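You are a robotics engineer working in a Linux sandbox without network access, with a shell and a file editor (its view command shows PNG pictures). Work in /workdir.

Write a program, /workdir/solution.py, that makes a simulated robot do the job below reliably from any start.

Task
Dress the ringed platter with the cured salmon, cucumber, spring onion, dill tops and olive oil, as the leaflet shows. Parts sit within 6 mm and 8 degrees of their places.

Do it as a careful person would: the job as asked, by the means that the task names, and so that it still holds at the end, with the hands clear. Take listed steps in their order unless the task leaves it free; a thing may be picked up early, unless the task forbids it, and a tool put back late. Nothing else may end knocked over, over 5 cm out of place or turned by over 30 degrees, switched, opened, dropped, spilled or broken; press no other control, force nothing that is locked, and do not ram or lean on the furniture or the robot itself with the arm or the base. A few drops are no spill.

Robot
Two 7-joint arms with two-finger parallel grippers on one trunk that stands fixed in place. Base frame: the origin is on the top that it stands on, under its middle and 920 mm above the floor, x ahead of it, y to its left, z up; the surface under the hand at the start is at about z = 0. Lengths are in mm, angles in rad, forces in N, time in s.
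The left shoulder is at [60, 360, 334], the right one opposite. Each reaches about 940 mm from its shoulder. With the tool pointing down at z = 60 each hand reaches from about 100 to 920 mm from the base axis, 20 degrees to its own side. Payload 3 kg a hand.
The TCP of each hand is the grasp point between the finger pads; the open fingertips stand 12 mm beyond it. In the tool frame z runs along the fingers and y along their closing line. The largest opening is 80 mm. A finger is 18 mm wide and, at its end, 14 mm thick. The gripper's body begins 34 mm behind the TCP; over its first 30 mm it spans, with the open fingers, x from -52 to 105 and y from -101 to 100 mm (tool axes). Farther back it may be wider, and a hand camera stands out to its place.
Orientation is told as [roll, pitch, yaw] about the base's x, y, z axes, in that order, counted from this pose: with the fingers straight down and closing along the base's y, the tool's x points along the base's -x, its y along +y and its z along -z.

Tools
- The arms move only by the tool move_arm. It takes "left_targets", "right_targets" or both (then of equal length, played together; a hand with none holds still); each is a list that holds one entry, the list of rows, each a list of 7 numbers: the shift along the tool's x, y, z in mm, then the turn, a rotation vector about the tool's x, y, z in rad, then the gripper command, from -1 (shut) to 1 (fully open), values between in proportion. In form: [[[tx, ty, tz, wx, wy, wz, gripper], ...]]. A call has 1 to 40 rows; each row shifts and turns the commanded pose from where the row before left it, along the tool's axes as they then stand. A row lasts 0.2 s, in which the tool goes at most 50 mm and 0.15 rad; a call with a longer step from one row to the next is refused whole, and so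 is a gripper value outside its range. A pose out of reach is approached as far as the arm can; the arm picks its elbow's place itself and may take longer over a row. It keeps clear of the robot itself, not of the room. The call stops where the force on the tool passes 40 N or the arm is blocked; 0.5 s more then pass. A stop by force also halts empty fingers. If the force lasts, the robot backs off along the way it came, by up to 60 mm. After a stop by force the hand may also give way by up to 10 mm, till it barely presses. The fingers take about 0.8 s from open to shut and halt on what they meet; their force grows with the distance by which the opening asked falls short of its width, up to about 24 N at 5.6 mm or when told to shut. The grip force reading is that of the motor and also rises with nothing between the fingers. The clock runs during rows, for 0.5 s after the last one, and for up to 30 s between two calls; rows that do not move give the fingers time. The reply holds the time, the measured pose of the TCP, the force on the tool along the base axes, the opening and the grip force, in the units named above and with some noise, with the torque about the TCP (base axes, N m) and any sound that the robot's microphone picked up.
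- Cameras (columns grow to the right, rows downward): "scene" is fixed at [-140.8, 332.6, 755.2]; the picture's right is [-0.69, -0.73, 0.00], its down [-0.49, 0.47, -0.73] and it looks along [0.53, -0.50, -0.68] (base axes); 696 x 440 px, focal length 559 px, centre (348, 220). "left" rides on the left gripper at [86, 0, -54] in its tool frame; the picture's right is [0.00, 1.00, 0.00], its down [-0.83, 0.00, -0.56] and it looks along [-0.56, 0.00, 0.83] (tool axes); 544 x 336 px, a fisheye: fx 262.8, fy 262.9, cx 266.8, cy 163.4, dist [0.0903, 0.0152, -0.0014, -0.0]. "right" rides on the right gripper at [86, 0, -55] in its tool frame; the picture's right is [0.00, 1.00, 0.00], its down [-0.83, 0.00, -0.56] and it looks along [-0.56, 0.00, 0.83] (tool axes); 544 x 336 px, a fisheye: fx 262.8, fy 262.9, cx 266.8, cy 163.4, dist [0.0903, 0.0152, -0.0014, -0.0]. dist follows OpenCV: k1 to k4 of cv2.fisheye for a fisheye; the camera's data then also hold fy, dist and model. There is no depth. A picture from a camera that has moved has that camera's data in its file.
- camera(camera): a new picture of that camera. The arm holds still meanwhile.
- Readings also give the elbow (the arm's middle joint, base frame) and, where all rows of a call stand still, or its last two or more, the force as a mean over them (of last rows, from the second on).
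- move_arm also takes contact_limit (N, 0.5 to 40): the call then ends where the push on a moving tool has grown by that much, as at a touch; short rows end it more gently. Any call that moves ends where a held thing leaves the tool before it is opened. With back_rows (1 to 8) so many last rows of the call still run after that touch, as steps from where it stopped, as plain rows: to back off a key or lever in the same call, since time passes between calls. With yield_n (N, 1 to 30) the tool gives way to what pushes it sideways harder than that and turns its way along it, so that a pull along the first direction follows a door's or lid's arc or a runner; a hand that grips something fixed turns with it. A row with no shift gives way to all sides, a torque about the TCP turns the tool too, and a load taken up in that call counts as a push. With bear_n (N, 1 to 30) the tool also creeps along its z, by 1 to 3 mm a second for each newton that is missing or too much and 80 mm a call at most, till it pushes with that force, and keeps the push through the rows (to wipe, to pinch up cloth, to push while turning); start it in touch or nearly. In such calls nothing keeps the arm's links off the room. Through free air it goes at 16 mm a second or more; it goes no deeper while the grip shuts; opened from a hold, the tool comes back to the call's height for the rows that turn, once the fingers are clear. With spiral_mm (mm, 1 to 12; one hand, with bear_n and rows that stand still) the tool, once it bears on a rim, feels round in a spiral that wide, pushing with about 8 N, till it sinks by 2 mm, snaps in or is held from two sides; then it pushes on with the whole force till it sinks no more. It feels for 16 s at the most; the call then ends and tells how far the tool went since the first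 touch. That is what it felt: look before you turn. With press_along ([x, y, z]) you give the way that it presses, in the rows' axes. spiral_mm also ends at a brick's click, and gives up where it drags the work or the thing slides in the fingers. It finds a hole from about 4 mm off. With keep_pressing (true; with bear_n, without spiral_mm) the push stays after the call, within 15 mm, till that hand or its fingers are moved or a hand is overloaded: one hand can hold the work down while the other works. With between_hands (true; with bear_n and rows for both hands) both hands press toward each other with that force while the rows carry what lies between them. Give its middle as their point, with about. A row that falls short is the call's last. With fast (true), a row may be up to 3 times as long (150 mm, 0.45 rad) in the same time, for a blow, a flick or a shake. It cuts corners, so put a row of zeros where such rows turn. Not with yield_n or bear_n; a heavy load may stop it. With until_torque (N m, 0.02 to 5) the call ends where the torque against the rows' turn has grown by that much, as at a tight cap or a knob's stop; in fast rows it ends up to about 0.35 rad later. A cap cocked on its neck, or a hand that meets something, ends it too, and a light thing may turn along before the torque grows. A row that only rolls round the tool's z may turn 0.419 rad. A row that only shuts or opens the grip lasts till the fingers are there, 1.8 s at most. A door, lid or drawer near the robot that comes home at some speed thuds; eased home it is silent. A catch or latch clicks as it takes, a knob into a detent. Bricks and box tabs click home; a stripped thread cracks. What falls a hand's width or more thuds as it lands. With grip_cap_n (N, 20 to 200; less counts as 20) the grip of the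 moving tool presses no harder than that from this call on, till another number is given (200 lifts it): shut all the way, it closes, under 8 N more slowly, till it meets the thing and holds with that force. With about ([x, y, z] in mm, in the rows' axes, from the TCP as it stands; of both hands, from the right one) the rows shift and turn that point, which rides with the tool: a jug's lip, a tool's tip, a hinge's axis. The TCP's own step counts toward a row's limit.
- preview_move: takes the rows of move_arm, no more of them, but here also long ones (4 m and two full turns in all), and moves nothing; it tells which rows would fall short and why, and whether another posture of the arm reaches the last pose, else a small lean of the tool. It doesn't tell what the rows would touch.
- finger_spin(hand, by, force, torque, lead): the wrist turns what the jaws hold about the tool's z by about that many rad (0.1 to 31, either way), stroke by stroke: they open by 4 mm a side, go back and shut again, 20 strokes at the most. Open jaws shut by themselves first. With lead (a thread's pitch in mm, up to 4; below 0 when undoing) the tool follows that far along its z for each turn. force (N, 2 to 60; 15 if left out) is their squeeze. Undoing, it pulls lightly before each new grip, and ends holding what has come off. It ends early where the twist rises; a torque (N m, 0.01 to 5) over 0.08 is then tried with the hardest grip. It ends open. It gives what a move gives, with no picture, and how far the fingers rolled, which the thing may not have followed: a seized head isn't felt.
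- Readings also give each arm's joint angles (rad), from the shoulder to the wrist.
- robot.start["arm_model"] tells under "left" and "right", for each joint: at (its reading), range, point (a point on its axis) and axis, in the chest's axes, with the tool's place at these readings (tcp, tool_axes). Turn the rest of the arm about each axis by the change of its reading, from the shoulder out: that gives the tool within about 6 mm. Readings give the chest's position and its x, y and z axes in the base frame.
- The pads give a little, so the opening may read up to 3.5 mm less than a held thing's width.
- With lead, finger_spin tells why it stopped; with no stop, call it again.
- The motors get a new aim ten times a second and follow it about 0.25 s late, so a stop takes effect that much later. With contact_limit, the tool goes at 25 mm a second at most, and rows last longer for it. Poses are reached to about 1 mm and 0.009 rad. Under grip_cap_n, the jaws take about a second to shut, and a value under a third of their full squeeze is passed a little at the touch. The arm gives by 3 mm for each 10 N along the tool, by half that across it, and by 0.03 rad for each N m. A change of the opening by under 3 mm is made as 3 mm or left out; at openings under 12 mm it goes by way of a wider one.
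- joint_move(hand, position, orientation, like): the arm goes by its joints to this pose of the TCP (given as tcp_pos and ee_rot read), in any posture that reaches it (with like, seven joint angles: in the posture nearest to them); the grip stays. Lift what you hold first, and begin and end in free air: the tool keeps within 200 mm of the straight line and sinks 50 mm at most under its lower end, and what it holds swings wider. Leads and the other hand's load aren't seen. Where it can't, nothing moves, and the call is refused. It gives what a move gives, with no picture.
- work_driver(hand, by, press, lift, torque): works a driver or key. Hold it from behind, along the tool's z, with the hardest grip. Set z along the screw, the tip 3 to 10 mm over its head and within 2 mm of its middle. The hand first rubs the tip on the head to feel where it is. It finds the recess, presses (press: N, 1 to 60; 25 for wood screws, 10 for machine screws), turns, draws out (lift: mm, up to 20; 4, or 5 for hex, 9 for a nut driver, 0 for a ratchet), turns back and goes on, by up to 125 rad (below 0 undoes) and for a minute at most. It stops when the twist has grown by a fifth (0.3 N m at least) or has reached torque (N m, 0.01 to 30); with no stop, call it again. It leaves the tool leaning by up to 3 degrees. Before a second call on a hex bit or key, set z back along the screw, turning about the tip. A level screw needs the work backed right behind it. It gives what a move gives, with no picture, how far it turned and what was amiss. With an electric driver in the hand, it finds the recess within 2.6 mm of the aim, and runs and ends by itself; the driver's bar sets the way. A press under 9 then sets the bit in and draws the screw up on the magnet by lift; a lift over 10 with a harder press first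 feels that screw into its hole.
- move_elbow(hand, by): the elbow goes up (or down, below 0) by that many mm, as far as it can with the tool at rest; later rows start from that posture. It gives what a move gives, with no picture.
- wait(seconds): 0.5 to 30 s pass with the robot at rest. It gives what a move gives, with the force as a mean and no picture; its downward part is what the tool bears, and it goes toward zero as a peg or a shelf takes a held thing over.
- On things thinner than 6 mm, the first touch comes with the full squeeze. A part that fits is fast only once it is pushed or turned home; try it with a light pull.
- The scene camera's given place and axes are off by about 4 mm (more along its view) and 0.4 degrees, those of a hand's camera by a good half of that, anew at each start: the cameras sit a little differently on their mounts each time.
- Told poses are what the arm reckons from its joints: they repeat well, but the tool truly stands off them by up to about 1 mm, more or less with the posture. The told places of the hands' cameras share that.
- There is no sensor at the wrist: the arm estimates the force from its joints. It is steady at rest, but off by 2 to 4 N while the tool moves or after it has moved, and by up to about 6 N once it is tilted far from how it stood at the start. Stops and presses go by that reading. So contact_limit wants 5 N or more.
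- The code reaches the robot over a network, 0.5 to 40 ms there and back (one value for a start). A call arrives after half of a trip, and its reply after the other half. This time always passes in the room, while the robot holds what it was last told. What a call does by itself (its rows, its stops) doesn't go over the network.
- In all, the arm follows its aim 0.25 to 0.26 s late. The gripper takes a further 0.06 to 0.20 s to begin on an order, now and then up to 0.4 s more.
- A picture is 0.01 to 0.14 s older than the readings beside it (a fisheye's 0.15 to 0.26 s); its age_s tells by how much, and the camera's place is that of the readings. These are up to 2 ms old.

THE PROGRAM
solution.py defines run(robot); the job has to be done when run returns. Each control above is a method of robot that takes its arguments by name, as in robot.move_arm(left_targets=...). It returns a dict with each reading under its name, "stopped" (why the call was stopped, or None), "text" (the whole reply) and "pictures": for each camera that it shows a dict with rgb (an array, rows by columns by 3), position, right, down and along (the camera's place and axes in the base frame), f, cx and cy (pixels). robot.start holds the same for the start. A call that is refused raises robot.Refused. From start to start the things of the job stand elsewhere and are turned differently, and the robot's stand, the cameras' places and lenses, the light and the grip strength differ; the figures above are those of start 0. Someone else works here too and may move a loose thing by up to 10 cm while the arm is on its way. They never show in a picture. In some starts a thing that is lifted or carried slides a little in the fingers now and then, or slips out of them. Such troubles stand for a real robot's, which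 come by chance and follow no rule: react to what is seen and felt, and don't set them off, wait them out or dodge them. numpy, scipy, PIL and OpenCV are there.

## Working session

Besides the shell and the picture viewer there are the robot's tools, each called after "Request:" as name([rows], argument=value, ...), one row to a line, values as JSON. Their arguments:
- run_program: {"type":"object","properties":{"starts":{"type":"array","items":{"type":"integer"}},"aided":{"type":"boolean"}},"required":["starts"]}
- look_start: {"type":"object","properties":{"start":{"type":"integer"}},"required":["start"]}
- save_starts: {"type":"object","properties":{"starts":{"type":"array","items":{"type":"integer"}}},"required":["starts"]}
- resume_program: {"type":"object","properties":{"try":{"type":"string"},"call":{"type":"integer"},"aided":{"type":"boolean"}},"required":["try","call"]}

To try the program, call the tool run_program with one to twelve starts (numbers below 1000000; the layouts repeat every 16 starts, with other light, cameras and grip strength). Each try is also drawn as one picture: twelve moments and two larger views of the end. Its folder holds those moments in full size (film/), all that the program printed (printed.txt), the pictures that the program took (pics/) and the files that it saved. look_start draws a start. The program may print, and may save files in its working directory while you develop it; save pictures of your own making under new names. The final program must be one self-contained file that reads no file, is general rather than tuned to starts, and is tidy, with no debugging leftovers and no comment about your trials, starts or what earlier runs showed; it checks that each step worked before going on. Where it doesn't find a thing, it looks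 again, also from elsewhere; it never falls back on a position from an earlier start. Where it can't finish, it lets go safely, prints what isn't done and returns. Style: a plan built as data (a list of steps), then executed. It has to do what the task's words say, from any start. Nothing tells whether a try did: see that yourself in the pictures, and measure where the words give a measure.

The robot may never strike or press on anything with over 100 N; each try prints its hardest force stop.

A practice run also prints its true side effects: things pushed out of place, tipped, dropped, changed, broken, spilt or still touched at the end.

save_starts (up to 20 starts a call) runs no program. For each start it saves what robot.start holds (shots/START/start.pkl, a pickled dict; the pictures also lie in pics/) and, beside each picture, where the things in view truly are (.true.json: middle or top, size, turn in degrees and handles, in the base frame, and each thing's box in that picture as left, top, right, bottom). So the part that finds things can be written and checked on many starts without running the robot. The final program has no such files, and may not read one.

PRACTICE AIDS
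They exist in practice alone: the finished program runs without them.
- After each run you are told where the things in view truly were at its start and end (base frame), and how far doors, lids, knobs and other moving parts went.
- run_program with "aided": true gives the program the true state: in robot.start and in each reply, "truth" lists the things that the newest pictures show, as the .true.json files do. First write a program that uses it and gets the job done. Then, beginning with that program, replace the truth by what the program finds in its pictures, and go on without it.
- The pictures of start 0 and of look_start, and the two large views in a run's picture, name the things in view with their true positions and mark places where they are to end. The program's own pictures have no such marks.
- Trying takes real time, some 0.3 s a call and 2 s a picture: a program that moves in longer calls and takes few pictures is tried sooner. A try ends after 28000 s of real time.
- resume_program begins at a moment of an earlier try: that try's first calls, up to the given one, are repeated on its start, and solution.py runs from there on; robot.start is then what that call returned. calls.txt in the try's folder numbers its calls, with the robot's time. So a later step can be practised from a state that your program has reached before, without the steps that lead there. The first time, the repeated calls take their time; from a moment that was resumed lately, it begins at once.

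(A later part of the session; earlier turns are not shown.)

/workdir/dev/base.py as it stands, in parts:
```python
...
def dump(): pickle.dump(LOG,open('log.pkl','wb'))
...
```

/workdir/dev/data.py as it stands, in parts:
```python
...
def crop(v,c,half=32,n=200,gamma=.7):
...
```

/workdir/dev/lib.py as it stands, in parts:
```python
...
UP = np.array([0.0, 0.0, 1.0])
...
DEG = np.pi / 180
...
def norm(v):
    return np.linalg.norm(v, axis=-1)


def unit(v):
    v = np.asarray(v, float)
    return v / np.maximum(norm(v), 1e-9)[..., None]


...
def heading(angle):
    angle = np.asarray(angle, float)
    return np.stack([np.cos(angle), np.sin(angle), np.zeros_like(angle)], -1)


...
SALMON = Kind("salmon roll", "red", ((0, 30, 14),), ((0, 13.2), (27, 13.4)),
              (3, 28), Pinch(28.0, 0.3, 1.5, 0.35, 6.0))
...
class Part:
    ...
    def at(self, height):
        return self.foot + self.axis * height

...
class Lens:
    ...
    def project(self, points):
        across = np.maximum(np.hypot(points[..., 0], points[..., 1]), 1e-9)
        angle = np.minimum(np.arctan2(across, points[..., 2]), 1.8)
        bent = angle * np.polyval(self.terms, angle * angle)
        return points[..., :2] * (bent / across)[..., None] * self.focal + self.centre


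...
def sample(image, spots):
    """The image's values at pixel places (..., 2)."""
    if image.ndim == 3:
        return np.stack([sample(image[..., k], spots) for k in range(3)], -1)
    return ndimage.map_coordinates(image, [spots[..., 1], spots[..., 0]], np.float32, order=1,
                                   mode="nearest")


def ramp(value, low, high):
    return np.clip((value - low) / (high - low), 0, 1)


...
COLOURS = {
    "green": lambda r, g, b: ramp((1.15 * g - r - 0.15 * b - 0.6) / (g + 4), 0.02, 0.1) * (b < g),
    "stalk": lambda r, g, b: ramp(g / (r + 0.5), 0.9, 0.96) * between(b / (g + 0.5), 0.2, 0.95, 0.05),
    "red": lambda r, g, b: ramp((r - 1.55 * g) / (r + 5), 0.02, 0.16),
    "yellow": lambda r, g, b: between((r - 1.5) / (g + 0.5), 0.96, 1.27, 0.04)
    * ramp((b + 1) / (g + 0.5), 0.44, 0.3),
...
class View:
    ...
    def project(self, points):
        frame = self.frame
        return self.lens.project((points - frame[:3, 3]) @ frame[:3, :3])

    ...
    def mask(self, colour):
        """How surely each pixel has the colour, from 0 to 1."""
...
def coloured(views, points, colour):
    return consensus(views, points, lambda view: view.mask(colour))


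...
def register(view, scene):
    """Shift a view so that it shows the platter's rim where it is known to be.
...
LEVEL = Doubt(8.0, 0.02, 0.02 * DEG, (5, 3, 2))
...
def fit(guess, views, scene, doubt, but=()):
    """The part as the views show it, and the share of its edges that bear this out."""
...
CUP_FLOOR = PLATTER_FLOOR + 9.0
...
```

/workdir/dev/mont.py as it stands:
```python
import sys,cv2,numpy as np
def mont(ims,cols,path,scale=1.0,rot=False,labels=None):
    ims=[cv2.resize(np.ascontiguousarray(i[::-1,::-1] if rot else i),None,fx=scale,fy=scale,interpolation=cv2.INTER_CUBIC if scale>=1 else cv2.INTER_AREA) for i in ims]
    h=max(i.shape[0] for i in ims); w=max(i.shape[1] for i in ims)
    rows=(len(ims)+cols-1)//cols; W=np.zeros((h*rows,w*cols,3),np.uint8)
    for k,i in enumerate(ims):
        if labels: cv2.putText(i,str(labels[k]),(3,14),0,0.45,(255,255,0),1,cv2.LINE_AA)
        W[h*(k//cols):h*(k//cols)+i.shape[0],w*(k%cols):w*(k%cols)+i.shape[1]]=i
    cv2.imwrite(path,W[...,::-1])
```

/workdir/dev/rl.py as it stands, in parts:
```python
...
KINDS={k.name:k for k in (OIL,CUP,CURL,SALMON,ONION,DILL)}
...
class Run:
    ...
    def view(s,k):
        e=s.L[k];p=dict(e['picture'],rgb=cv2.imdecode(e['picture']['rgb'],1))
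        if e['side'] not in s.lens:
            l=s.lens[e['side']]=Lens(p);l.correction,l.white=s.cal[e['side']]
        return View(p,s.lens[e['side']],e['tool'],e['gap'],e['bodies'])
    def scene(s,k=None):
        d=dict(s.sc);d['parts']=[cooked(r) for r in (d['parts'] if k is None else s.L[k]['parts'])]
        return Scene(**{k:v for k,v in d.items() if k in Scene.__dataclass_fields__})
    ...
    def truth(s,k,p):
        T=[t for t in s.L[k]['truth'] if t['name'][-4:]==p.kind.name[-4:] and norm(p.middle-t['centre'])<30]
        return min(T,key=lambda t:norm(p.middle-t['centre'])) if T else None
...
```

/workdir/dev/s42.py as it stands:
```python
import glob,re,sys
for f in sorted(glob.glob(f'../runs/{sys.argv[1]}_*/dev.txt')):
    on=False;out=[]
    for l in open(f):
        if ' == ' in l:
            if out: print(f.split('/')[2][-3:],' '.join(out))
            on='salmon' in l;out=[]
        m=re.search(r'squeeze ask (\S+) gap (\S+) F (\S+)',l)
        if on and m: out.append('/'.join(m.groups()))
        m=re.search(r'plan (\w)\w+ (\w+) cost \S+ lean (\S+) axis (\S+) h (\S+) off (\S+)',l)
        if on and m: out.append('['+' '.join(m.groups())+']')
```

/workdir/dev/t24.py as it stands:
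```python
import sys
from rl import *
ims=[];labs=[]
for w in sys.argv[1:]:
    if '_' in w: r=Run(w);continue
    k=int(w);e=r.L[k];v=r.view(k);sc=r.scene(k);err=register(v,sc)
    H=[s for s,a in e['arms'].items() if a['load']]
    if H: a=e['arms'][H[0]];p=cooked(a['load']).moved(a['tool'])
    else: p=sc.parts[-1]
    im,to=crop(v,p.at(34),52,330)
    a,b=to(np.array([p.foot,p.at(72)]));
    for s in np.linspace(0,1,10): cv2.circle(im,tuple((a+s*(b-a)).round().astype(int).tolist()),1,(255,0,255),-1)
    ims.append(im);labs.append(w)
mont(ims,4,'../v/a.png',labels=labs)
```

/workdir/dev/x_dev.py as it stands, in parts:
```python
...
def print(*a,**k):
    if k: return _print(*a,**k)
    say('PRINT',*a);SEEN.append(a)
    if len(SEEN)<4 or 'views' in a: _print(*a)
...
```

```bash
cd /workdir/dev; cat x_dill.py; cat s41.py | head -40; ls -d ../runs/*/ | sed 's/_start.*//' | uniq -c | tail -22 | tr '\n' ' '
```

```text
def EXTRA(env):
    rb=env['robot'];rng=np.random.default_rng(int(abs(rb.start['left_tcp_pos'][0]*1000+rb.start['pictures']['left']['f']*1e4))%100000)
    PLAN[:]=[s for s in PLAN if s.ring==0];state=env['state']
    old=Cook.deliver
    def deliver(self,arm,step):
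        if step.kind is not DILL: return old(self,arm,step)
        seat=self.seat(step);delivery=self.bring(arm,seat);planned=delivery.tool;rec=self.receiver(step)
        watchers=self.post_watcher(arm,delivery,seat.foot+(seat.depth+10)*UP)
        def true(n): return min((t for t in TR[0] if n in t['name']),key=lambda t:norm((t['centre']-seat.foot)[:2]))
        def go(t): arm.play(arm.rows(t))
        for trial in range(16):
            try:
                for _ in range(3):
                    target=self.line_up(arm,step,planned,watchers);up=shifted(target,37*UP);c=norm((up-arm.tool)[:3,3]);go(up)
                    if c<3.5: break
                go(target);belly=unit(arm.load.moved(target).belly*[1,1,0])
                # push the roll back to its first place
                back=(self.place(step)-2*belly-self.seat(step).foot)*[1,1,0]
                if norm(back)>1.5:
                    go(shifted(target,back+2.3*unit(back)));go(shifted(target,back));go(shifted(target,back+37*UP))
                    rb.camera(camera=arm.other.side);rec.foot[:2]=true('salmon')['centre'][:2]
                    target=self.line_up(arm,step,planned,watchers);go(shifted(target,37*UP));go(target)
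                d,press,two,shift=rng.choice([0,20,40,60]),rng.choice([1,2.]),rng.integers(2),rng.choice([3.2,4])
                t=shifted(target,shift*turn(UP,d*DEG)@belly);go(t);go(shifted(t,-press*UP))
                a=state(arm);A=true('dill');F=arm.grip_force
                if two: arm.set_gap(arm.asked_gap+3.05);rb.wait(seconds=1.5);g=arm.gap;m=state(arm)
                else: m=g=''
                arm.set_gap(47);rb.wait(seconds=20);b=state(arm);B=true('dill')
                say('EXP',d,press,two,shift,F,g,'|',a,'|',m,'|',b,'|',round((B['yaw']-np.degrees(np.arctan2(belly[1],belly[0])))%360))
                if B['tilt']>12: break
                rec.foot[:2]=true('salmon')['centre'][:2]
                off=turn(UP,(B['yaw']-60)*DEG)@[2.9,0,0];way=unit((B['centre']-off-rec.foot)*[1,1,0]);axis=unit(UP+B['tilt']*DEG*way)
                part=Part(DILL,rec.foot+2.35*way+30*UP-30*axis,axis);now=arm.load.moved(t)
                rot=swing(now.axis,axis);go(pose(part.foot+.3*UP,rot)@pose(-now.foot)@t)
                arm.squeeze(seating_holds(DILL));go(shifted(arm.tool,1.5*UP))
                go(pose(rec.foot+2*UP)@pose(-now.foot)@t);go(shifted(arm.tool,36*UP))
            except Setback as e: say('EXP fail',e);break
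        self.attempts[step]=99;arm.load=None;Cook.step_back=lambda s:0;Lookout.look_over_platter=lambda s:0
    Cook.deliver=deliver
import glob,re,collections,sys
import numpy as np
D=collections.defaultdict(list)
for f in sorted(glob.glob(f'../runs/{sys.argv[1]}_*/dev.txt')):
    for l in open(f):
        if 'TRIAL' in l:
            l=l[l.index('TRIAL'):]
            v=l.split()[1];T=[int(x) for x in re.findall(r' T(\d+)',l)]
            D[v].append(T)
for v in sorted(D):
    a=np.array(D[v]);a=a[a[:,0]<20]
    print(v,len(a),'before %.1f after %.1f'%(a[:,0].mean(),a[:,-1].mean()),'>=8:',(a[:,-1]>=8).sum(),np.bincount(a[:,-1]))
     12 ../runs/037       1 ../runs/038       1 ../runs/039       1 ../runs/040      12 ../runs/041       1 ../runs/042       1 ../runs/043       1 ../runs/044       1 ../runs/045       1 ../runs/046       1 ../runs/047       1 ../runs/048       1 ../runs/049       1 ../runs/050       1 ../runs/051       1 ../runs/052      12 ../runs/053       1 ../runs/054      12 ../runs/055       1 ../runs/056      12 ../runs/057      12 ../runs/058 
```

```bash
cd /workdir/dev; sed -n 1,135p src/70_grasp.py
```

```text
# ---------------------------------------------------------------- choosing a grasp

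FINGER_MARGIN, HAND_MARGIN = 1.0, 4.0

# A tool pose, the posture at the free point above it, and the way from that pose to that point.
Approach = namedtuple("Approach", "tool posture way cost")
# Tool poses in a part's frame with their costs, how to close on it, and the opening that passes it.
Holds = namedtuple("Holds", "frames costs pinch opening")
# How a hand takes a part, and for which goal.
Grasp = namedtuple("Grasp", "arm approach holds goal cost")


def side_holds(kind, span, pinch, spare, pitches, offsets):
    """Holds that close across a part's axis, between the two heights of `span`."""
    low, high = span
    pitch, height, offset = (grid.ravel() for grid in np.meshgrid(
        np.array(pitches) * DEG, np.arange(high + 6, low + 4, -2.7), offsets))
    frames = pose(np.c_[offset, 0 * offset, height], attitude(0, pitch))
    x, _, z = np.moveaxis(carried(inverse(frames), UP * np.arange(low, high + 1)[:, None]), -1, 0)
    contact = ((np.abs(x) < 8) & (z > -7.5) & (z < 10)).sum(-1)
    costs = 3 * ramp(contact, 15, 0) + np.abs(offset) / 5
    if kind.slender:
        costs += np.abs(height - (low + high) / 2) / 6
    hand = beads(HAND_CAPSULES)
    room = Part(kind, np.zeros(3), UP).distance(carried(frames, hand[:, :3])) - hand[:, 3]
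    keep = (contact >= 6) & (room.min(-1) > 5)
    return Holds(frames[keep], costs[keep], pinch, pinch.width + spare)


def seating_holds(kind):
    """Holds that leave a part's lower end free and in sight."""
    if kind.slender:
        return side_holds(kind, kind.handle, kind.pinch, 14.0, range(-54, 19, 6), range(-4, 5, 2))
    return side_holds(kind, kind.handle, kind.pinch, 10.0, range(-60, 61, 6), range(-8, 9, 4))


def handle_holds(kind):
    return side_holds(kind, kind.handle, kind.pinch, 10.0, range(-90, 91, 6), range(-8, 9, 4))


def head_holds(part):
    """Holds that close level on the bushy head of a lying part, also askew to its stem."""
    kind = part.kind
    middle = pose(np.mean(kind.handle) * UP - UP)
    options = [(side * part.tilt, skew * DEG, lean * DEG, short) for side in (-1, 1)
               for skew in np.r_[-54:-19:8, 0, 22:55:8] for lean in range(-48, 49, 8)
               for short in (0, 2, 4, 6)]
    frames = [middle @ pose(rotation=attitude(0, pitch) @ DOWNWARD @ attitude(skew, lean))
              @ pose(-short * UP) for pitch, skew, lean, short in options]
    costs = [2 * skew ** 2 + 3 * skew ** 8 + (short / 4) ** 2 for _, skew, _, short in options]
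    pinch = kind.pinch._replace(width=kind.pinch.width + 2)
    return Holds(np.array(frames), np.array(costs), pinch, pinch.width + 5)


def stem_holds(kind):
    """Holds on the bare stem of a slender part."""
    height, radius = kind.outline[-1]
    return side_holds(kind, (height - 22, height), Pinch(2 * radius, 0.6, 1.2, 0.2, 12.0), 7.0,
                      np.r_[-114:-41:12, 42:115:12], np.r_[-9.5:-3:1.5, 0, 3.5:10:1.5])


def end_holds(kind):
    """Holds that close on the two ends of a round part."""
    axes = np.array([[0, 1, 0], [0, 0, 1], [1, 0, 0.0]]).T
    shifts = np.array([(-short, aside, kind.height / 2 - 0.5)
                       for short in range(0, 13, 3) for aside in range(-9, 10, 3)])
    frames = np.concatenate([pose(shifts, axes), pose(shifts, axes @ turn(UP, np.pi))])
    pinch = kind.pinch._replace(width=kind.height + 1)
    return Holds(frames, 2 + norm(frames[:, :2, 3]) / 7, pinch, kind.height + 10.0)


def centred(load):
    """A part in the tool frame, as the closing fingers have pushed it between them."""
    height = np.clip((4 * UP - load.foot) @ load.axis, 0, load.kind.height)
    if abs(load.axis[1]) > 0.9:
        height = load.kind.height / 2
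    return replace(load, foot=load.foot - load.at(height) * [0, 1, 0])


def clearance_costs(arm, tools, opening, but):
    """A cost for the narrowness round each tool pose; infinite where the hand does not fit."""
    costs = np.full(len(tools), np.inf)
    lowest = carried(tools, finger_points(opening))[..., 2].min(-1)
    fits = np.flatnonzero(lowest > FINGER_MARGIN)
    fits = fits[arm.column_gap(tools[fits]) > BODY_MARGIN - 3]
    if len(fits):
        fingers, body = arm.hand_gaps(tools[fits], opening, but)
        costs[fits] = np.where((fingers > FINGER_MARGIN) & (body > HAND_MARGIN),
                               1.2 * ramp(fingers, 4, 1) + 0.8 * ramp(body, 16, 4), np.inf)
    return costs


def find_approach(arm, tools, costs, opening, load_of, but, start=None):
    """The cheapest of the tool poses that the arm can reach in a straight move, or None.

    If the arm is to bring the load along, `start` is the posture that it comes from.
    """
    for q, index in arm.ranked_postures(tools, costs, EASY_POSTURE if start is None else start):
        free = (arm.body_gap(q, arm.other.parked) > BODY_MARGIN) & (arm.link_gap(q) > 8)
        if start is not None:
            room = spill_room(arm.chain.tool_pose(np.linspace(start, q, 5)), load_of(tools[0]))
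            free &= room.min(0) > np.minimum(room[0], 0) - 1
        for posture, k in list(zip(q[free], index[free]))[::4]:
            tool, load = tools[k], load_of(tools[k])
            rise = unit(UP - tool[2, 1] * tool[:3, 1])
            for way in [rise] + [-tool[:3, 2]] * int(arm.column_gap(tool) < 80):
                lengths = np.arange(55, 140, 10)
                room = arm.travel_room(shifted(tool, way * lengths[:, None]), load, but)
                way = way * lengths[np.argmax(room > 0)]
                (track,), (good,) = arm.chain.follow(posture[None], way, 5)
                passing = shifted(tool, way * np.array([0.1, 0.25, 0.5, 0.75])[:, None])
                if (good and room.max() > 0
                        and arm.body_gap(track, arm.other.parked).min() > BODY_MARGIN
                        and np.isfinite(clearance_costs(arm, passing, opening, but)).all()):
                    strain = 3 * max(0.35 - arm.chain.leeway(track).min(), 0)
                    return Approach(tool, track[-1], way, costs[k] + strain)
    return None


@dataclass
class Seat:
    """A goal: the part stands upright with its foot at a point, so deep in what receives it."""
    foot: np.ndarray
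    depth: float
    facing: np.ndarray = None  # where its heavy side should be
    cost = 0.0

    def tools(self, arm, load, count=36):
        """Tool poses that bring the load there, and the cost of each.

        Those are cheap in which the two hands' cameras can look at it across each other.
        """
        upright = swing(DOWNWARD @ load.axis, UP) @ DOWNWARD
        rotations = turn(UP, np.arange(count) * 2 * np.pi / count) @ upright
        tools = pose(self.foot - rotations @ load.foot, rotations)
```

```bash
cd /workdir/dev; export OMP_NUM_THREADS=1; cat > t60.py <<'E'
import sys
from rl import *
ims=[];labs=[]
for w in sys.argv[1:]:
    if '_' in w: r=Run(w);continue
    for k in range(int(w),int(w)+6):
        v=r.view(k);sc=r.scene(k);err=register(v,sc);p=sc.parts[-1]
        im,to=crop(v,p.at(45),32,250);t=r.truth(k,p)
        ims.append(im);labs.append(f'{k} T{t and t["tilt"]} {err if err is None else ""}')
mont(ims,6,'../v/a.png',labels=labs)
E
python3 t60.py 058_start164 183 206 058_start174 257 058_start165 227
```

```text
(no output)
```

View /workdir/v/a.png

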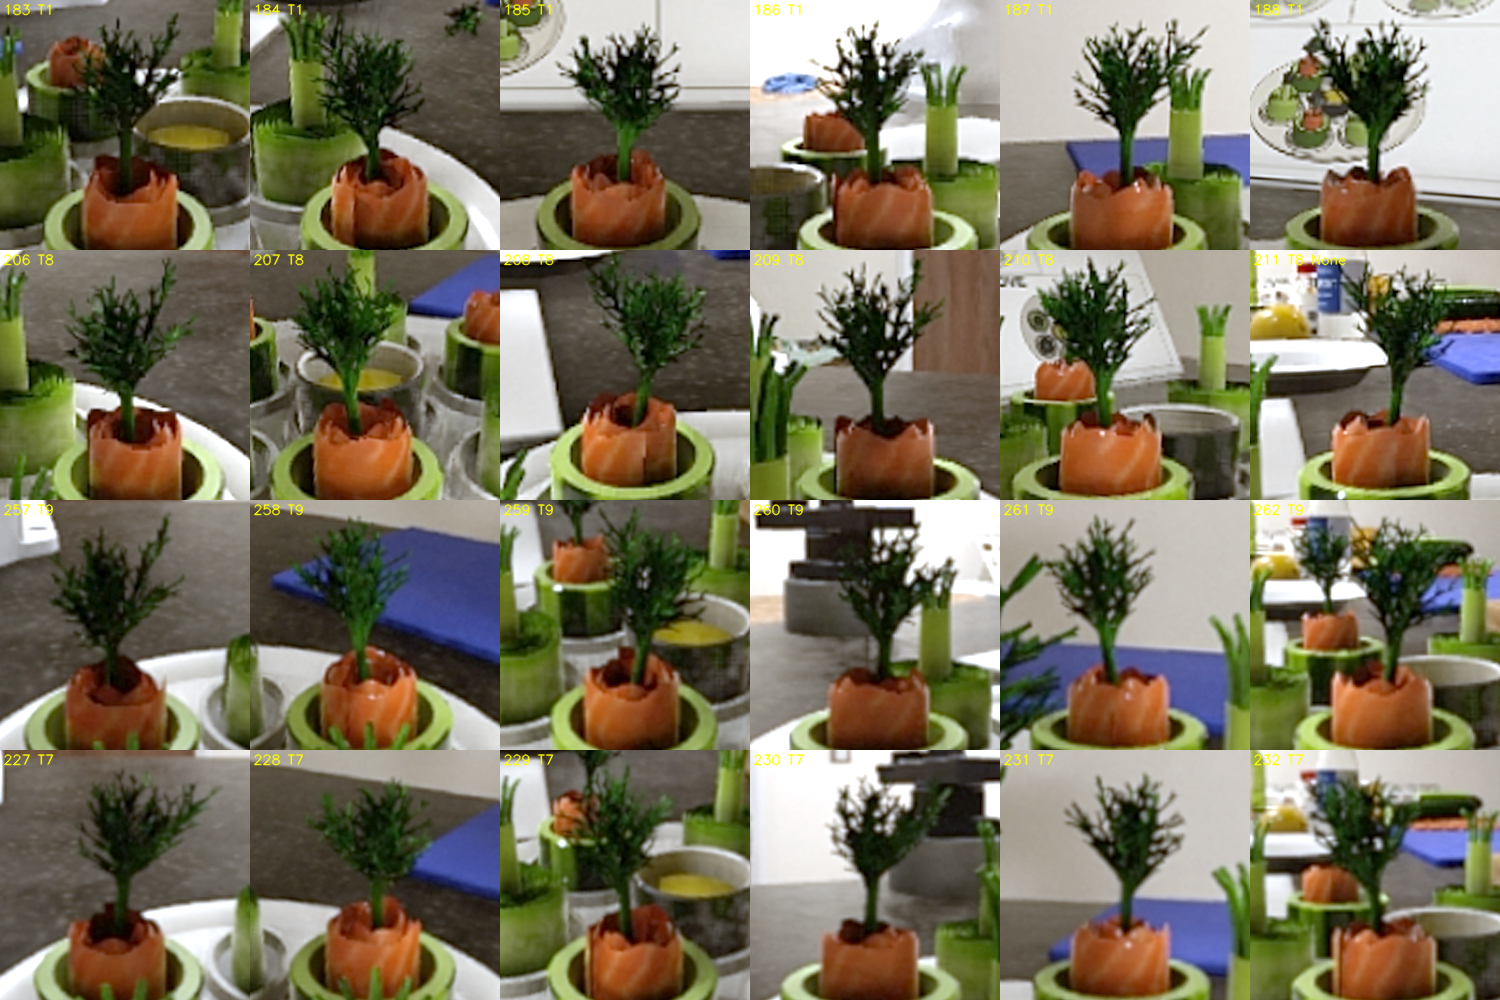

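```bash
cd /workdir/dev; export OMP_NUM_THREADS=1; cat > t61.py <<'E'
import sys
from rl import *
D=[]
for b in sys.argv[2:]:
  for d in sorted(glob.glob(f'/workdir/runs/{b}_start*/')):
    name=d.split('/')[-2];r=Run(name)
    K=[k for k,e in enumerate(r.L) if 'verify' in e['tag'] and e['step']>=13 and 'verify' not in r.L[k-1]['tag']]
    for k in K:
        sc=r.scene(k);p=sc.parts[-1];vs=[r.view(k+i) for i in range(6)];E=[register(v,sc) for v in vs]
        t=next(x for x in (r.truth(k+i,p) for i in range(6)) if x)
        roll=min((q for q in sc.parts if q.kind is SALMON),key=lambda q:norm(q.foot-p.foot))
        ts=next(x for x in (r.truth(k+i,roll) for i in range(6)) if x)
        D.append(dict(name=name[:3]+'_'+name[-3:],k=k,sc=sc,vs=vs,t=t,ts=ts,E=E))
pickle.dump(D,open(sys.argv[1],'wb'))
print(np.mean([[e is None for e in d['E']] for d in D],0))
E
python3 t61.py /tmp/ver.pkl 058
cat > ver.py <<'E'
from rl import *
def load(f='/tmp/ver.pkl'):
    D=pickle.load(open(f,'rb'))
    for d in D:
        for p in d['sc'].parts: p.kind=KINDS[p.kind.name]
        d['p']=d['sc'].parts[-1];d['p'].belly=heading((d['t']['yaw']-30)*DEG)
        d['roll']=min((q for q in d['sc'].parts if q.kind is SALMON),key=lambda q:norm(q.foot-d['p'].foot))
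    return D
E
cat > t62.py <<'E'
from ver import *
D=load()
COLOURS['leaf']=lambda r,g,b: COLOURS['green'](r,g,b)*ramp(r,32,20)
ims=[];labs=[]
for d in D[3:30:7]:
    for v in d['vs']:
        p=d['p'];side=unit(np.cross(UP,v.eye-p.foot));pts=p.foot+UP*np.arange(76,24,-.25)[:,None,None]+side*np.arange(-22,22,.25)[:,None]
        s=v.project(pts);m=sample(v.mask('leaf'),s);g=sample(v.mask('green'),s)
        ims.append((255*np.dstack([m,g,m])).astype(np.uint8));labs.append(f"T{d['t']['tilt']}")
mont(ims,6,'../v/a.png',labels=labs)
E
python3 t62.py
```

```text
[0.  0.  0.  0.  0.  0.1]
```

View /workdir/v/a.png

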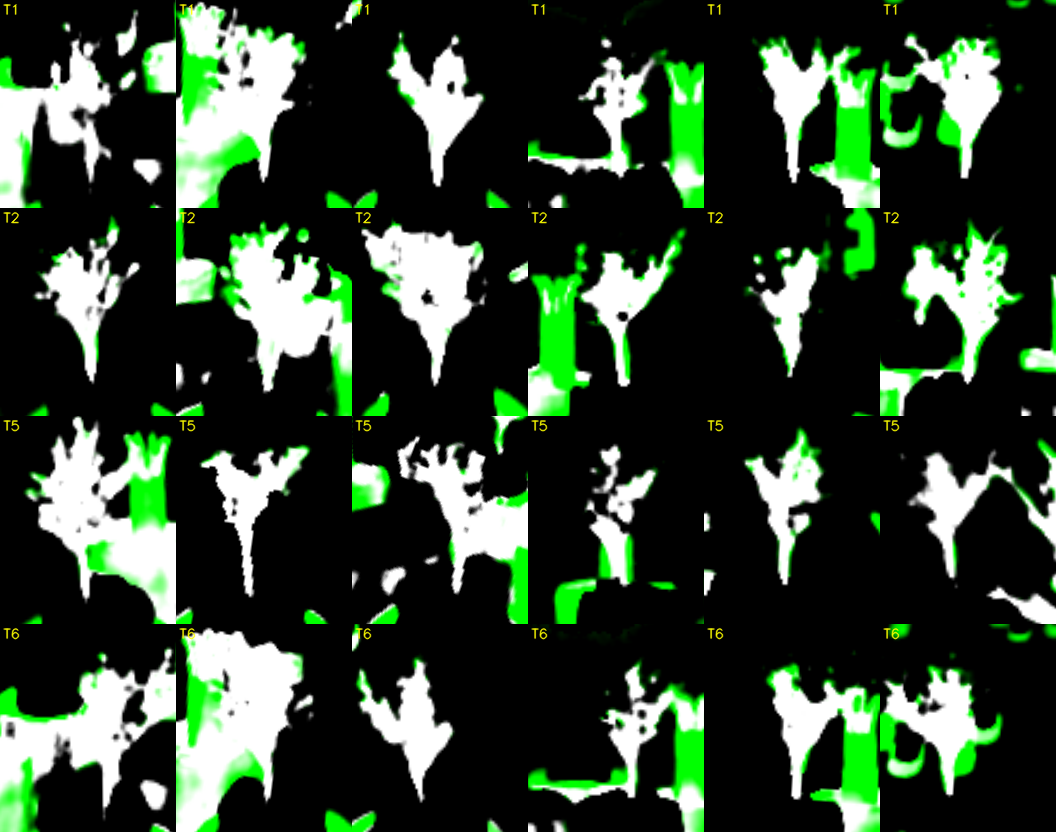

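```bash
cd /workdir/dev; export OMP_NUM_THREADS=1; cat > t63.py <<'E'
from ver import *
D=load()
COLOURS['leaf']=lambda r,g,b: ramp(r,24,12)*ramp(g/(r+1),.85,1.1)
rows=[]
for d in D:
    p=d['p'];sc=d['sc'];F=np.array([p.belly,np.cross(UP,p.belly)]);o=[]
    for vs in (d['vs'][:3],d['vs'][3:]):
        f,a=fit(p,vs,sc,LEVEL,[p]);o+=[F@(f.at(34)-p.at(34)),round(a,1)]
    vs=d['vs'];g=np.stack(np.mgrid[-20:20.1:.5,-20:20.1:.5,30:64:1.],-1);pts=p.foot*[1,1,0]+UP*CUP_FLOOR+g
    m=coloured(vs,pts,'leaf')**4;c=(m[...,None]*g).sum((0,1))/m.sum((0,1))[:,None]
    roll,ra=fit(d['roll'],vs,sc,LEVEL,[d['roll'],p])
    rows.append((d['t']['tilt'],d['name'][4:],d['k'],*o,'stem',F@c[2:7].mean(0),'lean',F@(c[18:30].mean(0)-c[2:7].mean(0))/19.5/DEG,'in hole',F@(c[2:7].mean(0)+p.foot-roll.foot),round(ra,1)))
for x in sorted(rows,key=lambda x:x[0]): print(*x)
E
python3 t63.py
```

```text
1 163 190 [0. 0.] 0.0 [-0.6  0.8] 0.8 stem [-1.4  3.6] lean [ 4.6 -6.1] in hole [1.5 4.9] 0.6
1 164 183 [ 1.7 -0.4] 0.8 [ 0.1 -0.5] 0.8 stem [ 3.4 -2.6] lean [-7.6  8.1] in hole [ 5.4 -0.5] 0.6
1 172 218 [0. 0.] 0.0 [-0.6  1.2] 0.7 stem [-0.9  4.5] lean [ 3.1 -8.2] in hole [2. 5.] 0.6
1 173 175 [-0.8  0.1] 0.7 [0. 0.] 0.0 stem [3.2 2.8] lean [-8.2 -8.2] in hole [6.3 4. ] 0.6
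1 174 215 [-0.6 -0.6] 0.6 [-1.1 -0.7] 0.5 stem [-2.1 -0.1] lean [ 2.  -3.1] in hole [0.7 1.7] 0.6
2 166 177 [-0.4  1.9] 0.6 [0.1 0.8] 0.9 stem [0.2 1.3] lean [5.5 1. ] in hole [2.6 2.5] 0.5
2 166 196 [ 1.2 -0.6] 0.8 [ 0.7 -0.4] 0.8 stem [ 0.  -0.7] lean [ 3. -1.] in hole [1.1 1.5] 0.5
2 166 215 [0. 0.] 0.0 [1.1 0.4] 0.7 stem [ 5.4 -5.1] lean [-9.4 18.8] in hole [ 7.1 -5.1] 0.6
2 168 177 [ 1.3 -1.1] 0.8 [0. 0.] 0.0 stem [2.4 4.7] lean [ -2.6 -11. ] in hole [3.1 6.7] 0.6
2 168 200 [0. 0.] 0.0 [-2.8  0.7] 0.7 stem [-5.1  3.8] lean [ 5.  -7.1] in hole [-0.8  3.7] 0.5
2 168 219 [-3.2  3.4] 0.6 [-2.2  1.8] 0.9 stem [1.9 0.1] lean [-8.2 10.4] in hole [ 7.4 -1.3] 0.5
2 170 242 [-0.5 -0.3] 0.7 [-0.5 -0.7] 0.8 stem [2.1 0.6] lean [-5.6 -6.3] in hole [4.8 2.8] 0.6
2 171 211 [-0.2 -0.4] 0.8 [0.1 0.8] 0.8 stem [0.2 1.3] lean [0.1 0.8] in hole [3.  3.6] 0.6
3 169 246 [ 1.1 -0.1] 0.7 [1.5 0.4] 0.7 stem [-1.9  0.6] lean [13.6 -1.6] in hole [-2.6  2.5] 0.6
3 171 234 [-1.6  0.8] 0.9 [0. 0.] 0.0 stem [-0.6 -0.3] lean [-0.6  1.3] in hole [2.8 1.2] 0.6
4 163 209 [-0.  -0.4] 0.8 [-0.3 -0.2] 0.8 stem [ 2.1 -0.2] lean [-1.3 -3. ] in hole [5.  2.2] 0.6
4 169 223 [0.6 1.1] 0.8 [-0.5  0.9] 0.6 stem [ 4.  -0.1] lean [-9.6  5.3] in hole [5.7 1.8] 0.6
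4 172 237 [-0.3  1.8] 0.9 [-0.1  2.1] 0.8 stem [-0.6 -2.6] lean [ 2.8 14. ] in hole [ 0.6 -1.4] 0.5
4 174 196 [-3.2  0.8] 0.5 [0. 0.] 0.0 stem [2.8 4.5] lean [-17.4  -3.8] in hole [7. 6.] 0.5
4 183 228 [0. 0.] 0.0 [0. 0.] 0.0 stem [-1.6  7.5] lean [ 10.5 -17.1] in hole [1.1 9.1] 0.6
5 165 176 [-0.2  0.1] 0.7 [0. 0.] 0.0 stem [1.4 0.2] lean [-1.  -0.2] in hole [ 4.8 -0.8] 0.5
5 169 265 [-3.  3.] 0.8 [-3.   3.7] 0.6 stem [-3.  -3.5] lean [-0.1 20. ] in hole [ 1.2 -3.8] 0.5
5 170 219 [0. 0.] 0.0 [0.1 1.1] 0.6 stem [-1.2  7.6] lean [ 3.9 -9.5] in hole [0.4 9.2] 0.6
5 173 194 [0. 0.] 0.0 [0. 0.] 0.0 stem [-4.8  6.3] lean [ 22.8 -15.7] in hole [-3.8  8.3] 0.6
5 173 213 [0.5 0.4] 0.7 [0.4 0.3] 0.9 stem [ 1.9 -1.2] lean [1.3 1.8] in hole [5.7 0.1] 0.6
6 172 199 [ 0.1 -4.4] 0.8 [ 0.  -4.5] 0.7 stem [ 0.2 -4.7] lean [ 1.5 -7.9] in hole [ 2.  -2.6] 0.6
6 183 185 [-2.7  2. ] 0.8 [0. 0.] 0.0 stem [ 2.7 -1.5] lean [-18.9  15.8] in hole [6.9 0.4] 0.6
7 163 171 [1.6 0.6] 0.8 [ 1.2 -0.1] 0.9 stem [2.3 2.4] lean [ 1.6 -8. ] in hole [5.2 3.5] 0.5
7 164 229 [-3.1  2. ] 0.7 [-2.7  1.5] 0.6 stem [ 2.7 -0.7] lean [-17.9  11.3] in hole [ 6.8 -0.6] 0.5
7 165 207 [0. 0.] 0.0 [0. 0.] 0.0 stem [0.4 3.4] lean [-18.2 -10.4] in hole [1.5 5.7] 0.5
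7 165 227 [-0.7  0.6] 0.8 [-1.2  0.7] 0.7 stem [1.4 0.5] lean [ 5.5 -3.3] in hole [5. 1.] 0.6
7 170 200 [-3.6 -1.1] 0.6 [0. 0.] 0.0 stem [0.7 1.9] lean [-15.8  -7.6] in hole [2.9 5.6] 0.6
8 164 206 [-6.3 -0.3] 0.7 [-6.4 -0.4] 0.7 stem [-6.2 -1.5] lean [-7.5  7.5] in hole [-3.1  1.2] 0.6
8 171 188 [-3.8  0.8] 0.7 [-5.1  0.1] 0.6 stem [-0.7 -3. ] lean [-17.3  12.8] in hole [ 1.8 -1.9] 0.5
9 174 257 [-5.5  1.4] 0.5 [-4.3 -1. ] 0.8 stem [-3.6 -4.2] lean [-8.7 13.8] in hole [-0.5 -5. ] 0.6
```

```bash
cd /workdir/dev; ls -lt x_*.py | head -4; grep -l TRIAL ../runs/*/dev.txt | sed 's/_start.*//' | uniq -c; grep -l "EXP " ../runs/*/dev.txt | sed 's/_start.*//' | uniq -c; for b in $(grep -l TRIAL ../runs/*/dev.txt | sed 's/_start.*//;s/.*\///' | uniq); do echo $b; python3 s41.py $b; done; ls ../runs/041_start*/ | head -12; cat x_exp.py
```

```text
-rw-r--r-- 1 agent agent 5830 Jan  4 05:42 x_dev.py
-rw-r--r-- 1 agent agent 4627 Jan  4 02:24 x_exp.py
-rw-r--r-- 1 agent agent 2849 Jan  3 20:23 x_dill.py
-rw-r--r-- 1 agent agent 2397 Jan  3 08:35 x_collect.py
     12 ../runs/041
     12 ../runs/053
      8 ../runs/030
      4 ../runs/031
      5 ../runs/032
      6 ../runs/035
041
A 36 before 1.5 after 3.7 >=8: 5 [ 0  3  9 13  4  0  1  1  1  4]
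B 33 before 1.8 after 4.0 >=8: 4 [0 3 8 4 6 5 3 0 2 2]
C 32 before 2.0 after 4.5 >=8: 7 [0 5 5 4 2 3 6 0 4 3]
D 32 before 1.9 after 3.5 >=8: 3 [ 0  3 11  5  5  4  0  1  1  2]
E 32 before 1.1 after 3.4 >=8: 1 [0 4 7 8 5 4 3 0 1]
G 31 before 1.3 after 2.9 >=8: 0 [ 0  6 10  7  2  1  5]
H 34 before 2.4 after 5.1 >=8: 12 [0 4 5 4 4 2 3 0 5 7]
I 31 before 1.6 after 5.2 >=8: 7 [0 1 3 3 7 4 6 0 4 2 1]
053
G 26 before 1.5 after 3.1 >=8: 2 [0 5 9 5 3 0 1 1 0 2]
J 23 before 2.2 after 3.3 >=8: 2 [0 4 6 5 3 2 1 0 1 1]
K 24 before 1.7 after 3.6 >=8: 3 [ 0  1 10  5  1  2  2  0  2  1]
P 22 before 1.5 after 3.6 >=8: 3 [0 4 4 5 3 2 1 0 2 1]
Q 23 before 1.8 after 3.3 >=8: 1 [0 6 3 5 2 2 4 0 1]
R 22 before 2.0 after 4.2 >=8: 1 [0 1 2 6 5 2 4 1 0 1]
S 23 before 2.2 after 3.7 >=8: 2 [0 0 9 7 1 1 1 2 1 1]
../runs/041_start102/:
calls.txt
dev.txt
film
film.png
log.pkl
log_070.pkl
log_140.pkl
log_210.pkl
log_280.pkl
log_350.pkl
log_420.pkl
# ---- experiment: each dill is set in several ways
VARIANTS=dict(G=(30,-1,1.5,0,1.0,0),J=(40,-1,1.5,0,1.6,0),K=(40,-.5,.8,0,1.3,0),P=(30,-1,1.5,1,1.0,0),Q=(40,0,1.0,1,1.0,0),R=(35,1,.5,1,0,0),S=(35,-.5,1.0,1,0,2))
def EXTRA(env):
    robot,C=env['robot'],env['C'];rnd=np.random.default_rng(int(time.time()*1000)%100000);V=[None]
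    def tr(name,p): return min((t for t in TR[0] if name in t['name']),key=lambda t:norm((t['centre']-p)[:2]))
    def squeeze(s,holds):
        sq(s,holds)
        if holds.pinch==SALMON.pinch:
            for _ in range(6): s.rest();s.set_gap(holds.opening);sq(s,holds)
    sq=Arm.squeeze;Arm.squeeze=squeeze
    def insert(s,arm,step,planned,watchers):
        height=(s.seat(step).depth+HOVER)*UP
        for _ in range(4):
            target=s.line_up(arm,step,planned,watchers);change=inverse(planned)@target
            if norm(change[:3,3])>15 or norm(rotation_vector(change[:3,:3]))>14*DEG or not arm.fits_at(target): raise Setback('it has shifted in the fingers')
            correction=norm((shifted(target,height)-arm.tool)[:3,3]);arm.move(shifted(target,height))
            if correction<2.5: break
        foot=arm.load.foot;arm.move(shifted(target,height-2*HOVER*UP));s.measure_load(arm,s.lookout.platter_views(watchers))
        if norm(arm.load.foot-foot)>5: raise Setback('it has missed the hole')
        if arm.move(shifted(target,LOW_HOVER*UP))>2.5: raise Setback('short')
        ang,lean,press,firm,nudge,rock=V[0]
        foot=s.seat(step).foot;side=turn(UP,ang*DEG)@arm.load.moved(target).belly;V[1:]=[side]
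        at=lambda a:pose(foot+3.3*side,turn(unit(np.cross(UP,side)),a*DEG))@pose(-foot)@target
        arm.move(shifted(at(lean),LOW_HOVER*UP));arm.move(shifted(at(lean),-press*UP))
        if nudge or rock: arm.move(shifted(at(lean+rock),nudge*side-press*UP))
        arm.check_grip()
    def deliver(s,arm,step):
        if step.kind is not DILL: return d0(s,arm,step)
        seat=s.seat(step);delivery=s.bring(arm,seat);watchers=s.post_watcher(arm,delivery,seat.foot+(seat.depth+10)*UP)
        load0=arm.load;home=s.place(step)+1.5*s.scene.platter[:3,0];rec=s.receiver(step)
        names=list(rnd.permutation(list(VARIANTS))) if s.attempts[step]<3 else ['G']
        while len(names)>1 and VARIANTS[names[0]][3]!=(arm.grip_force>13): rnd.shuffle(names)
        for i,n in enumerate(names):
            V[0]=VARIANTS[n]
            try: insert(s,arm,step,delivery.tool,watchers)
            except Setback: arm.move(shifted(delivery.tool,delivery.way));raise
            p=arm.load.moved(arm.tool);b=unit(p.belly*[1,1,0]);F=np.array([b,np.cross(UP,b)]);low=arm.tool;grip=f'{arm.gap:.0f}/{arm.grip_force:.0f}';k=len(LOG)
            def state():
                for w in watchers: w.look()
                return tr('dill',p.middle),tr('salmon',p.middle)
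            def show(d,m): return f"T{d['tilt']} {F@(np.array(d['centre'])-m['centre'])} z{d['centre'][2]:.0f} y{d['yaw']:.0f}"
            s0=tr('salmon',p.middle);d1,s1=state()
            while arm.asked_gap<arm.opening-2*GENTLE_STEP: arm.set_gap(arm.asked_gap+GENTLE_STEP);arm.rest()
            arm.set_gap(arm.opening);d2,s2=state()
            say('TRIAL',n,k,len(watchers),arm.side[0],grip,'push %.1f'%(V[1]@(np.array(s1['centre'])-s0['centre'])),show(d1,s1),'->',show(d2,s2),'i',i)
            d3,s3=d2,s2
            if n==names[-1] or d3['tilt']>15: arm.move(shifted(low,delivery.way));break
            moved=(np.array(d3['centre'])-d1['centre'])*[1,1,0];way=unit(moved+0.8*V[1]);axis=unit(UP+d3['tilt']*DEG*way)
            stem=np.array(d3['centre'])-turn(UP,d3['yaw']*DEG)@[1.6,-2.45,0]
            rot=swing(delivery.tool[:3,:3]@load0.axis,axis)@delivery.tool[:3,:3];again=pose(stem-rot@load0.at(36),rot)
            if not arm.fits_at(again): again=low
            arm.move(again)
            try: arm.squeeze(Holds(None,None,Pinch(32.8,5.5,3.0) if VARIANTS[names[i+1]][3] else DILL.pinch._replace(bite=2.5),arm.opening))
            except Setback: arm.move(shifted(low,delivery.way));break
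            arm.load=Part(DILL,stem-36*axis,axis,b).moved(inverse(arm.tool))
            back=(home-s3['centre'])*[1,1,0];up=pose(stem-16*axis,swing(axis,UP))@pose(16*axis-stem)@arm.tool
            drag=(home-(stem-16*axis))*[1,1,0]+1.7*unit(back)
            arm.move(shifted(up,2*UP));arm.move(shifted(up,2*UP+drag));arm.move(shifted(up,(seat.depth+HOVER)*UP+drag-1.7*unit(back)))
            watchers[-1].look();rec.foot=np.r_[tr('salmon',p.middle)['centre'][:2],rec.foot[2]]
        arm.load=None;p.step=step;s.scene.parts.append(p);arm.set_gap(80)
    d0=Cook.deliver;Cook.deliver=deliver
```

```bash
cd /workdir/dev; export OMP_NUM_THREADS=1; cat > t64.py <<'E'
import sys
from rl import *
rows=[]
for b in sys.argv[1:]:
  for d in sorted(glob.glob(f'/workdir/runs/{b}_start*/')):
    name=d.split('/')[-2];r=Run(name)
    K=[k for k,e in enumerate(r.L) if 'verify' in e['tag'] and e['step']>=13 and 'verify' not in r.L[k-1]['tag']]
    P=next(t for e in r.L[5:] for t in e['truth'] if 'platter' in t['name'])
    for k in K:
        sc=r.scene(k);p=sc.parts[-1];roll=min((q for q in sc.parts if q.kind is SALMON),key=lambda q:norm(q.foot-p.foot))
        j=max(i for i in range(k) if 'show_load' in r.L[i]['tag'])
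        s0=next(x for x in (r.truth(i,roll) for i in range(j,0,-1)) if x);s1=next(x for x in (r.truth(k+i,roll) for i in range(6)) if x)
        t=next(x for x in (r.truth(k+i,p) for i in range(6)) if x)
        b_=heading((t['yaw']-30)*DEG);F=np.array([b_,np.cross(UP,b_)]);side=r.L[k-1]['side'][0]
        bias=sc.platter[:2,3]-P['centre'][:2]
        rows.append((side,*(F@(np.array(s1['centre'])-s0['centre'])),*(roll.foot-s0['centre'])[:2],*bias,*(F@(np.array(t['centre'])-s1['centre'])),t['tilt'],(t['yaw']-30)%360-180))
for s in 'lr':
    A=np.array([x[1:] for x in rows if x[0]==s]);print(s,len(A),'push,est-true,platter bias,dill-salmon,T,belly');print(A.mean(0),A.std(0))
A=np.array([x[1:] for x in rows]);push=norm(A[:,:2])
for lo,hi in((0,1.5),(1.5,2.5),(2.5,3.3),(3.3,9)):
    m=(push>=lo)&(push<hi);print(lo,hi,[f"{t:.0f}{'b' if x<3 else ''}" for t,x in sorted(zip(A[m,8],A[m,6]))])
E
python3 t64.py 057 058; sed -n 135,175p src/70_grasp.py
```

```text
l 32 push,est-true,platter bias,dill-salmon,T,belly
[  1.8   1.   -1.   -0.1   0.   -0.    4.5   0.2   4.2 -28.4] [ 0.8  1.1  1.   0.8  0.4  0.3  1.5  0.8  2.  17.9]
r 39 push,est-true,platter bias,dill-salmon,T,belly
[ 2.   0.9 -1.2 -0.5  0.  -0.1  4.6  0.2  2.9  6.5] [ 1.   1.   0.8  0.9  0.3  0.3  1.3  0.9  1.9 20.4]
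0 1.5 ['1', '1', '1', '2', '2', '2', '2', '2', '3', '4', '7', '7', '8b']
1.5 2.5 ['1', '1', '2', '2', '2', '2', '2', '2', '2', '3', '3', '3', '3', '3', '3', '3', '4', '4', '4', '5', '5', '5', '5', '6', '6', '6', '7b', '7', '8b', '8', '9b']
2.5 3.3 ['1', '1', '1', '1', '1', '2', '2', '2', '3', '3', '3', '4', '4', '4', '4', '4', '4', '4', '6']
3.3 9 ['2', '2', '2', '3', '3', '5', '5', '7b']
        tools = pose(self.foot - rotations @ load.foot, rotations)
        watched_from = unit((arm.other.chain.shoulder - self.foot) * [1, 1, 0])
        crossing = np.abs(rotations[:, :, 1] @ watched_from)
        in_the_way = ramp(-rotations[:, :, 2] @ watched_from, 0.1, 0.6)
        costs = lean_costs(tools) + 1.5 * ramp(crossing, 0.85, 0.3) + 3 * in_the_way
        if self.facing is not None:
            costs += 8 * ramp(rotations @ load.belly @ self.facing, 0.75, -1)
        return tools, costs


@dataclass
class Stopover:
    """A goal: the part stands or lies on a free spot, from where it is easier to take."""
    spots: np.ndarray
    standing: bool
    cost = 5.0

    def tools(self, arm, load, count=12):
        kind = load.kind
        leans = np.arange(-42, 43, 3) * DEG
        tilts = angle_between(attitude(0, leans) @ load.axis, UP)
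        resting = 0 if self.standing else (78 if kind is DILL else 90) * DEG
        fall = np.abs(tilts - resting)
        costs = np.where(fall < 22 * DEG, (fall / (12 * DEG)) ** 2 + (leans / 0.7) ** 2, np.inf)
        best = np.argsort(costs)[:4]
        rotations = attitude(np.arange(count)[:, None] * 2 * np.pi / count, leans[best])
        corners = np.vstack([circle(radius, height, 16)
                             for height, radius in kind.outline + kind.crown])
        corners = carried(pose(rotation=rotations) @ load.frame, corners)
        under = (rotations @ load.middle) * [1, 1, 0] + (corners[..., 2:].min(-2) - 0.7) * UP
        spots = self.spots[:count // 4]
        tools = pose(spots[:, None, None] - under, rotations)
        behind = carried(tools, load.at(180)[None])[..., 0, :] * [1, 1, 0] + 150 * UP
        room = np.minimum(arm.scene.leaflet_distance(behind), (behind - arm.chain.shoulder)[..., 0])
        costs = costs[best] + 0.3 * np.arange(len(spots))[:, None, None] + 3 * ramp(room, 170, 80)
        return tools.reshape(-1, 4, 4), costs.ravel()


def free_spots(arm, part):
    """Level spots with room all round that are handy for the arm, the best first."""
    scene = arm.scene
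```

```bash
cd /workdir/dev; export OMP_NUM_THREADS=1; python3 t24.py 058_start183 198 199 212 213; python3 s42.py 058 | cut -c1-220
```

```text
163 [r Seat 12 12 34 4] 27.7/27.6/1.7
163 [r Seat -0 0 31 0] 27.7/28.3/1.5 27.3/27.6/1.5
163 [r Seat -6 -6 31 0] 27.7/26.6/3.3
164 [r Seat -12 -12 34 4] 27.7/27.7/0.4 27.2/27.5/2.0
164 [r StopoverTrue -24 -24 18 4] 27.7/28.1/1.7 [r Seat 12 12 34 4] 27.7/27.7/0.1 27.2/27.5/1.6
164 [r Seat -12 -12 34 4] 27.7/27.7/0.0 27.2/27.2/1.3 26.9/27.2/0.1 26.4/26.5/0.9 26.0/23.4/15.6 26.8/27.2/0.0 26.3/26.3/0.1 25.8/26.3/0.1 25.4/25.6/0.4 24.9/25.0/1.2
165 [r Seat 0 0 31 0] 27.7/27.8/1.0 27.3/27.5/0.0 26.9/27.0/1.3
165 [l Seat 0 0 31 0] 27.7/27.8/1.3 27.3/27.5/0.1 26.9/27.0/1.2 26.5/26.5/0.1 26.0/23.0/17.5 26.8/26.8/0.1 26.3/26.5/0.1 25.8/26.0/1.3
165 [l Seat -12 -12 34 4] 27.7/28.0/0.3 27.2/27.5/0.1 26.7/27.0/1.2 26.4/26.8/1.2 26.0/26.5/2.3
166 [r Seat 54 54 34 4] 27.7/27.9/0.3 27.2/27.4/0.2 26.7/26.8/1.1 26.4/26.7/0.1 25.9/26.4/1.1 25.5/26.2/1.7
166 [r Seat 0 -0 31 0] 27.7/27.9/1.2 27.3/27.4/0.9 27.0/27.1/1.5
166 [r Seat 0 0 31 0] 27.7/24.4/14.2 28.5/28.9/0.1 28.0/28.1/0.1 27.5/28.1/0.0 27.0/27.3/0.8 26.7/26.8/0.3 26.2/26.6/1.2 25.8/26.2/1.4
168 [r Seat 0 0 31 0] 27.7/26.2/2.7
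168 [r Seat 0 0 31 0] 27.7/28.1/0.2 27.2/27.3/0.4 26.7/26.6/1.4 26.4/22.1/20.5 27.2/27.1/0.0 26.7/27.1/0.2 26.2/26.1/0.1 25.7/26.1/0.0 25.2/25.1/0.2 24.7/25.2/0.3 24.2/24.6/1.4
168 [r Seat -14 -36 34 0] 27.7/27.8/1.4 27.3/26.2/2.7
169 [r Seat 0 0 31 0] 27.7/28.2/0.1 27.2/27.2/1.7
169 [r Seat -12 -12 34 4]
169 [r StopoverTrue 42 -48 23 4] 27.7/26.6/3.0 [r Seat 0 0 31 0] 27.7/27.8/2.1
169 [r Seat -12 -12 34 4]
169 [r Seat -20 -36 34 0]
169 [r Seat 42 42 34 0] 27.7/26.2/2.6
170 [r Seat 0 0 31 0] 27.7/27.8/1.2 27.3/26.2/2.8
170 [l Seat -0 -0 31 0] 27.7/27.5/1.3 27.3/26.2/3.4
170 [r Seat -0 0 31 0] 27.7/26.2/2.7
171 [r Seat 0 0 31 0] 27.7/27.8/0.0 27.2/27.8/0.0 26.7/27.4/3.2
171 [r Seat -18 -18 34 4] 27.7/27.1/0.1 27.2/27.1/0.1 26.7/27.1/0.0 26.2/26.2/0.1 25.7/26.2/0.1 25.3/25.2/0.0 24.8/25.2/0.1 24.3/24.1/0.0 23.8/24.1/0.0 23.3/23.2/0.1 22.8/23.2/0.1 22.3/22.2/0.0 21.8/22.2/0.0 32.8/33.1/0.
171 [r StopoverTrue 42 -48 23 4] 27.7/27.6/2.2 [r Seat -0 0 31 0] 27.7/27.6/1.3 27.3/26.2/2.9
171 [r Seat 54 54 34 4] 27.7/27.6/1.0 27.3/27.8/0.8 27.0/26.8/0.6 26.5/25.2/2.3
172 [r Seat -0 0 31 0] 27.7/27.5/1.3 27.3/26.1/3.7
172 [r Seat -18 -18 34 4]
172 [r Seat 0 0 31 0] 27.7/27.5/1.6
172 [l Seat -30 -30 34 0] 27.7/27.3/1.3 27.3/27.0/0.0 26.9/27.0/0.1 26.4/26.4/0.4 25.9/24.1/2.7
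172 [l Seat -30 -30 34 0] 27.7/27.8/0.7 27.2/27.0/0.5 26.7/25.8/3.6
173 [r Seat 0 0 31 0] 27.7/26.9/2.3
173 [r Seat 12 12 34 4] 27.7/26.5/2.0
173 [l Seat 54 54 34 4] 27.7/26.2/1.8
174 [r Seat 6 6 31 0] 27.7/28.2/1.6
174 [r StopoverTrue 54 54 23 8] 27.7/28.2/1.0 27.3/27.6/1.2 27.0/27.3/2.0 [r Seat 0 0 31 0] 27.7/27.9/1.2 27.3/26.4/3.9
174 [r Seat -12 -12 34 4]
174 [r Seat -18 -18 34 4] 27.7/27.9/0.9 27.3/27.6/1.7
183 [r Seat 0 0 31 0] 27.7/27.6/0.9 27.3/26.3/3.7
183 [r StopoverTrue 36 -54 23 4] 27.7/28.6/2.5 [l Seat -0 0 31 0] 27.7/27.8/0.1 27.2/27.8/0.1 26.7/27.0/1.5 26.4/27.0/2.9
183 [r Seat 0 0 31 0] 27.7/27.8/1.2 27.3/23.4/20.5 28.1/28.1/0.1 27.7/28.1/0.0 27.2/27.3/0.5 26.7/26.5/0.8 26.3/25.5/3.8
```

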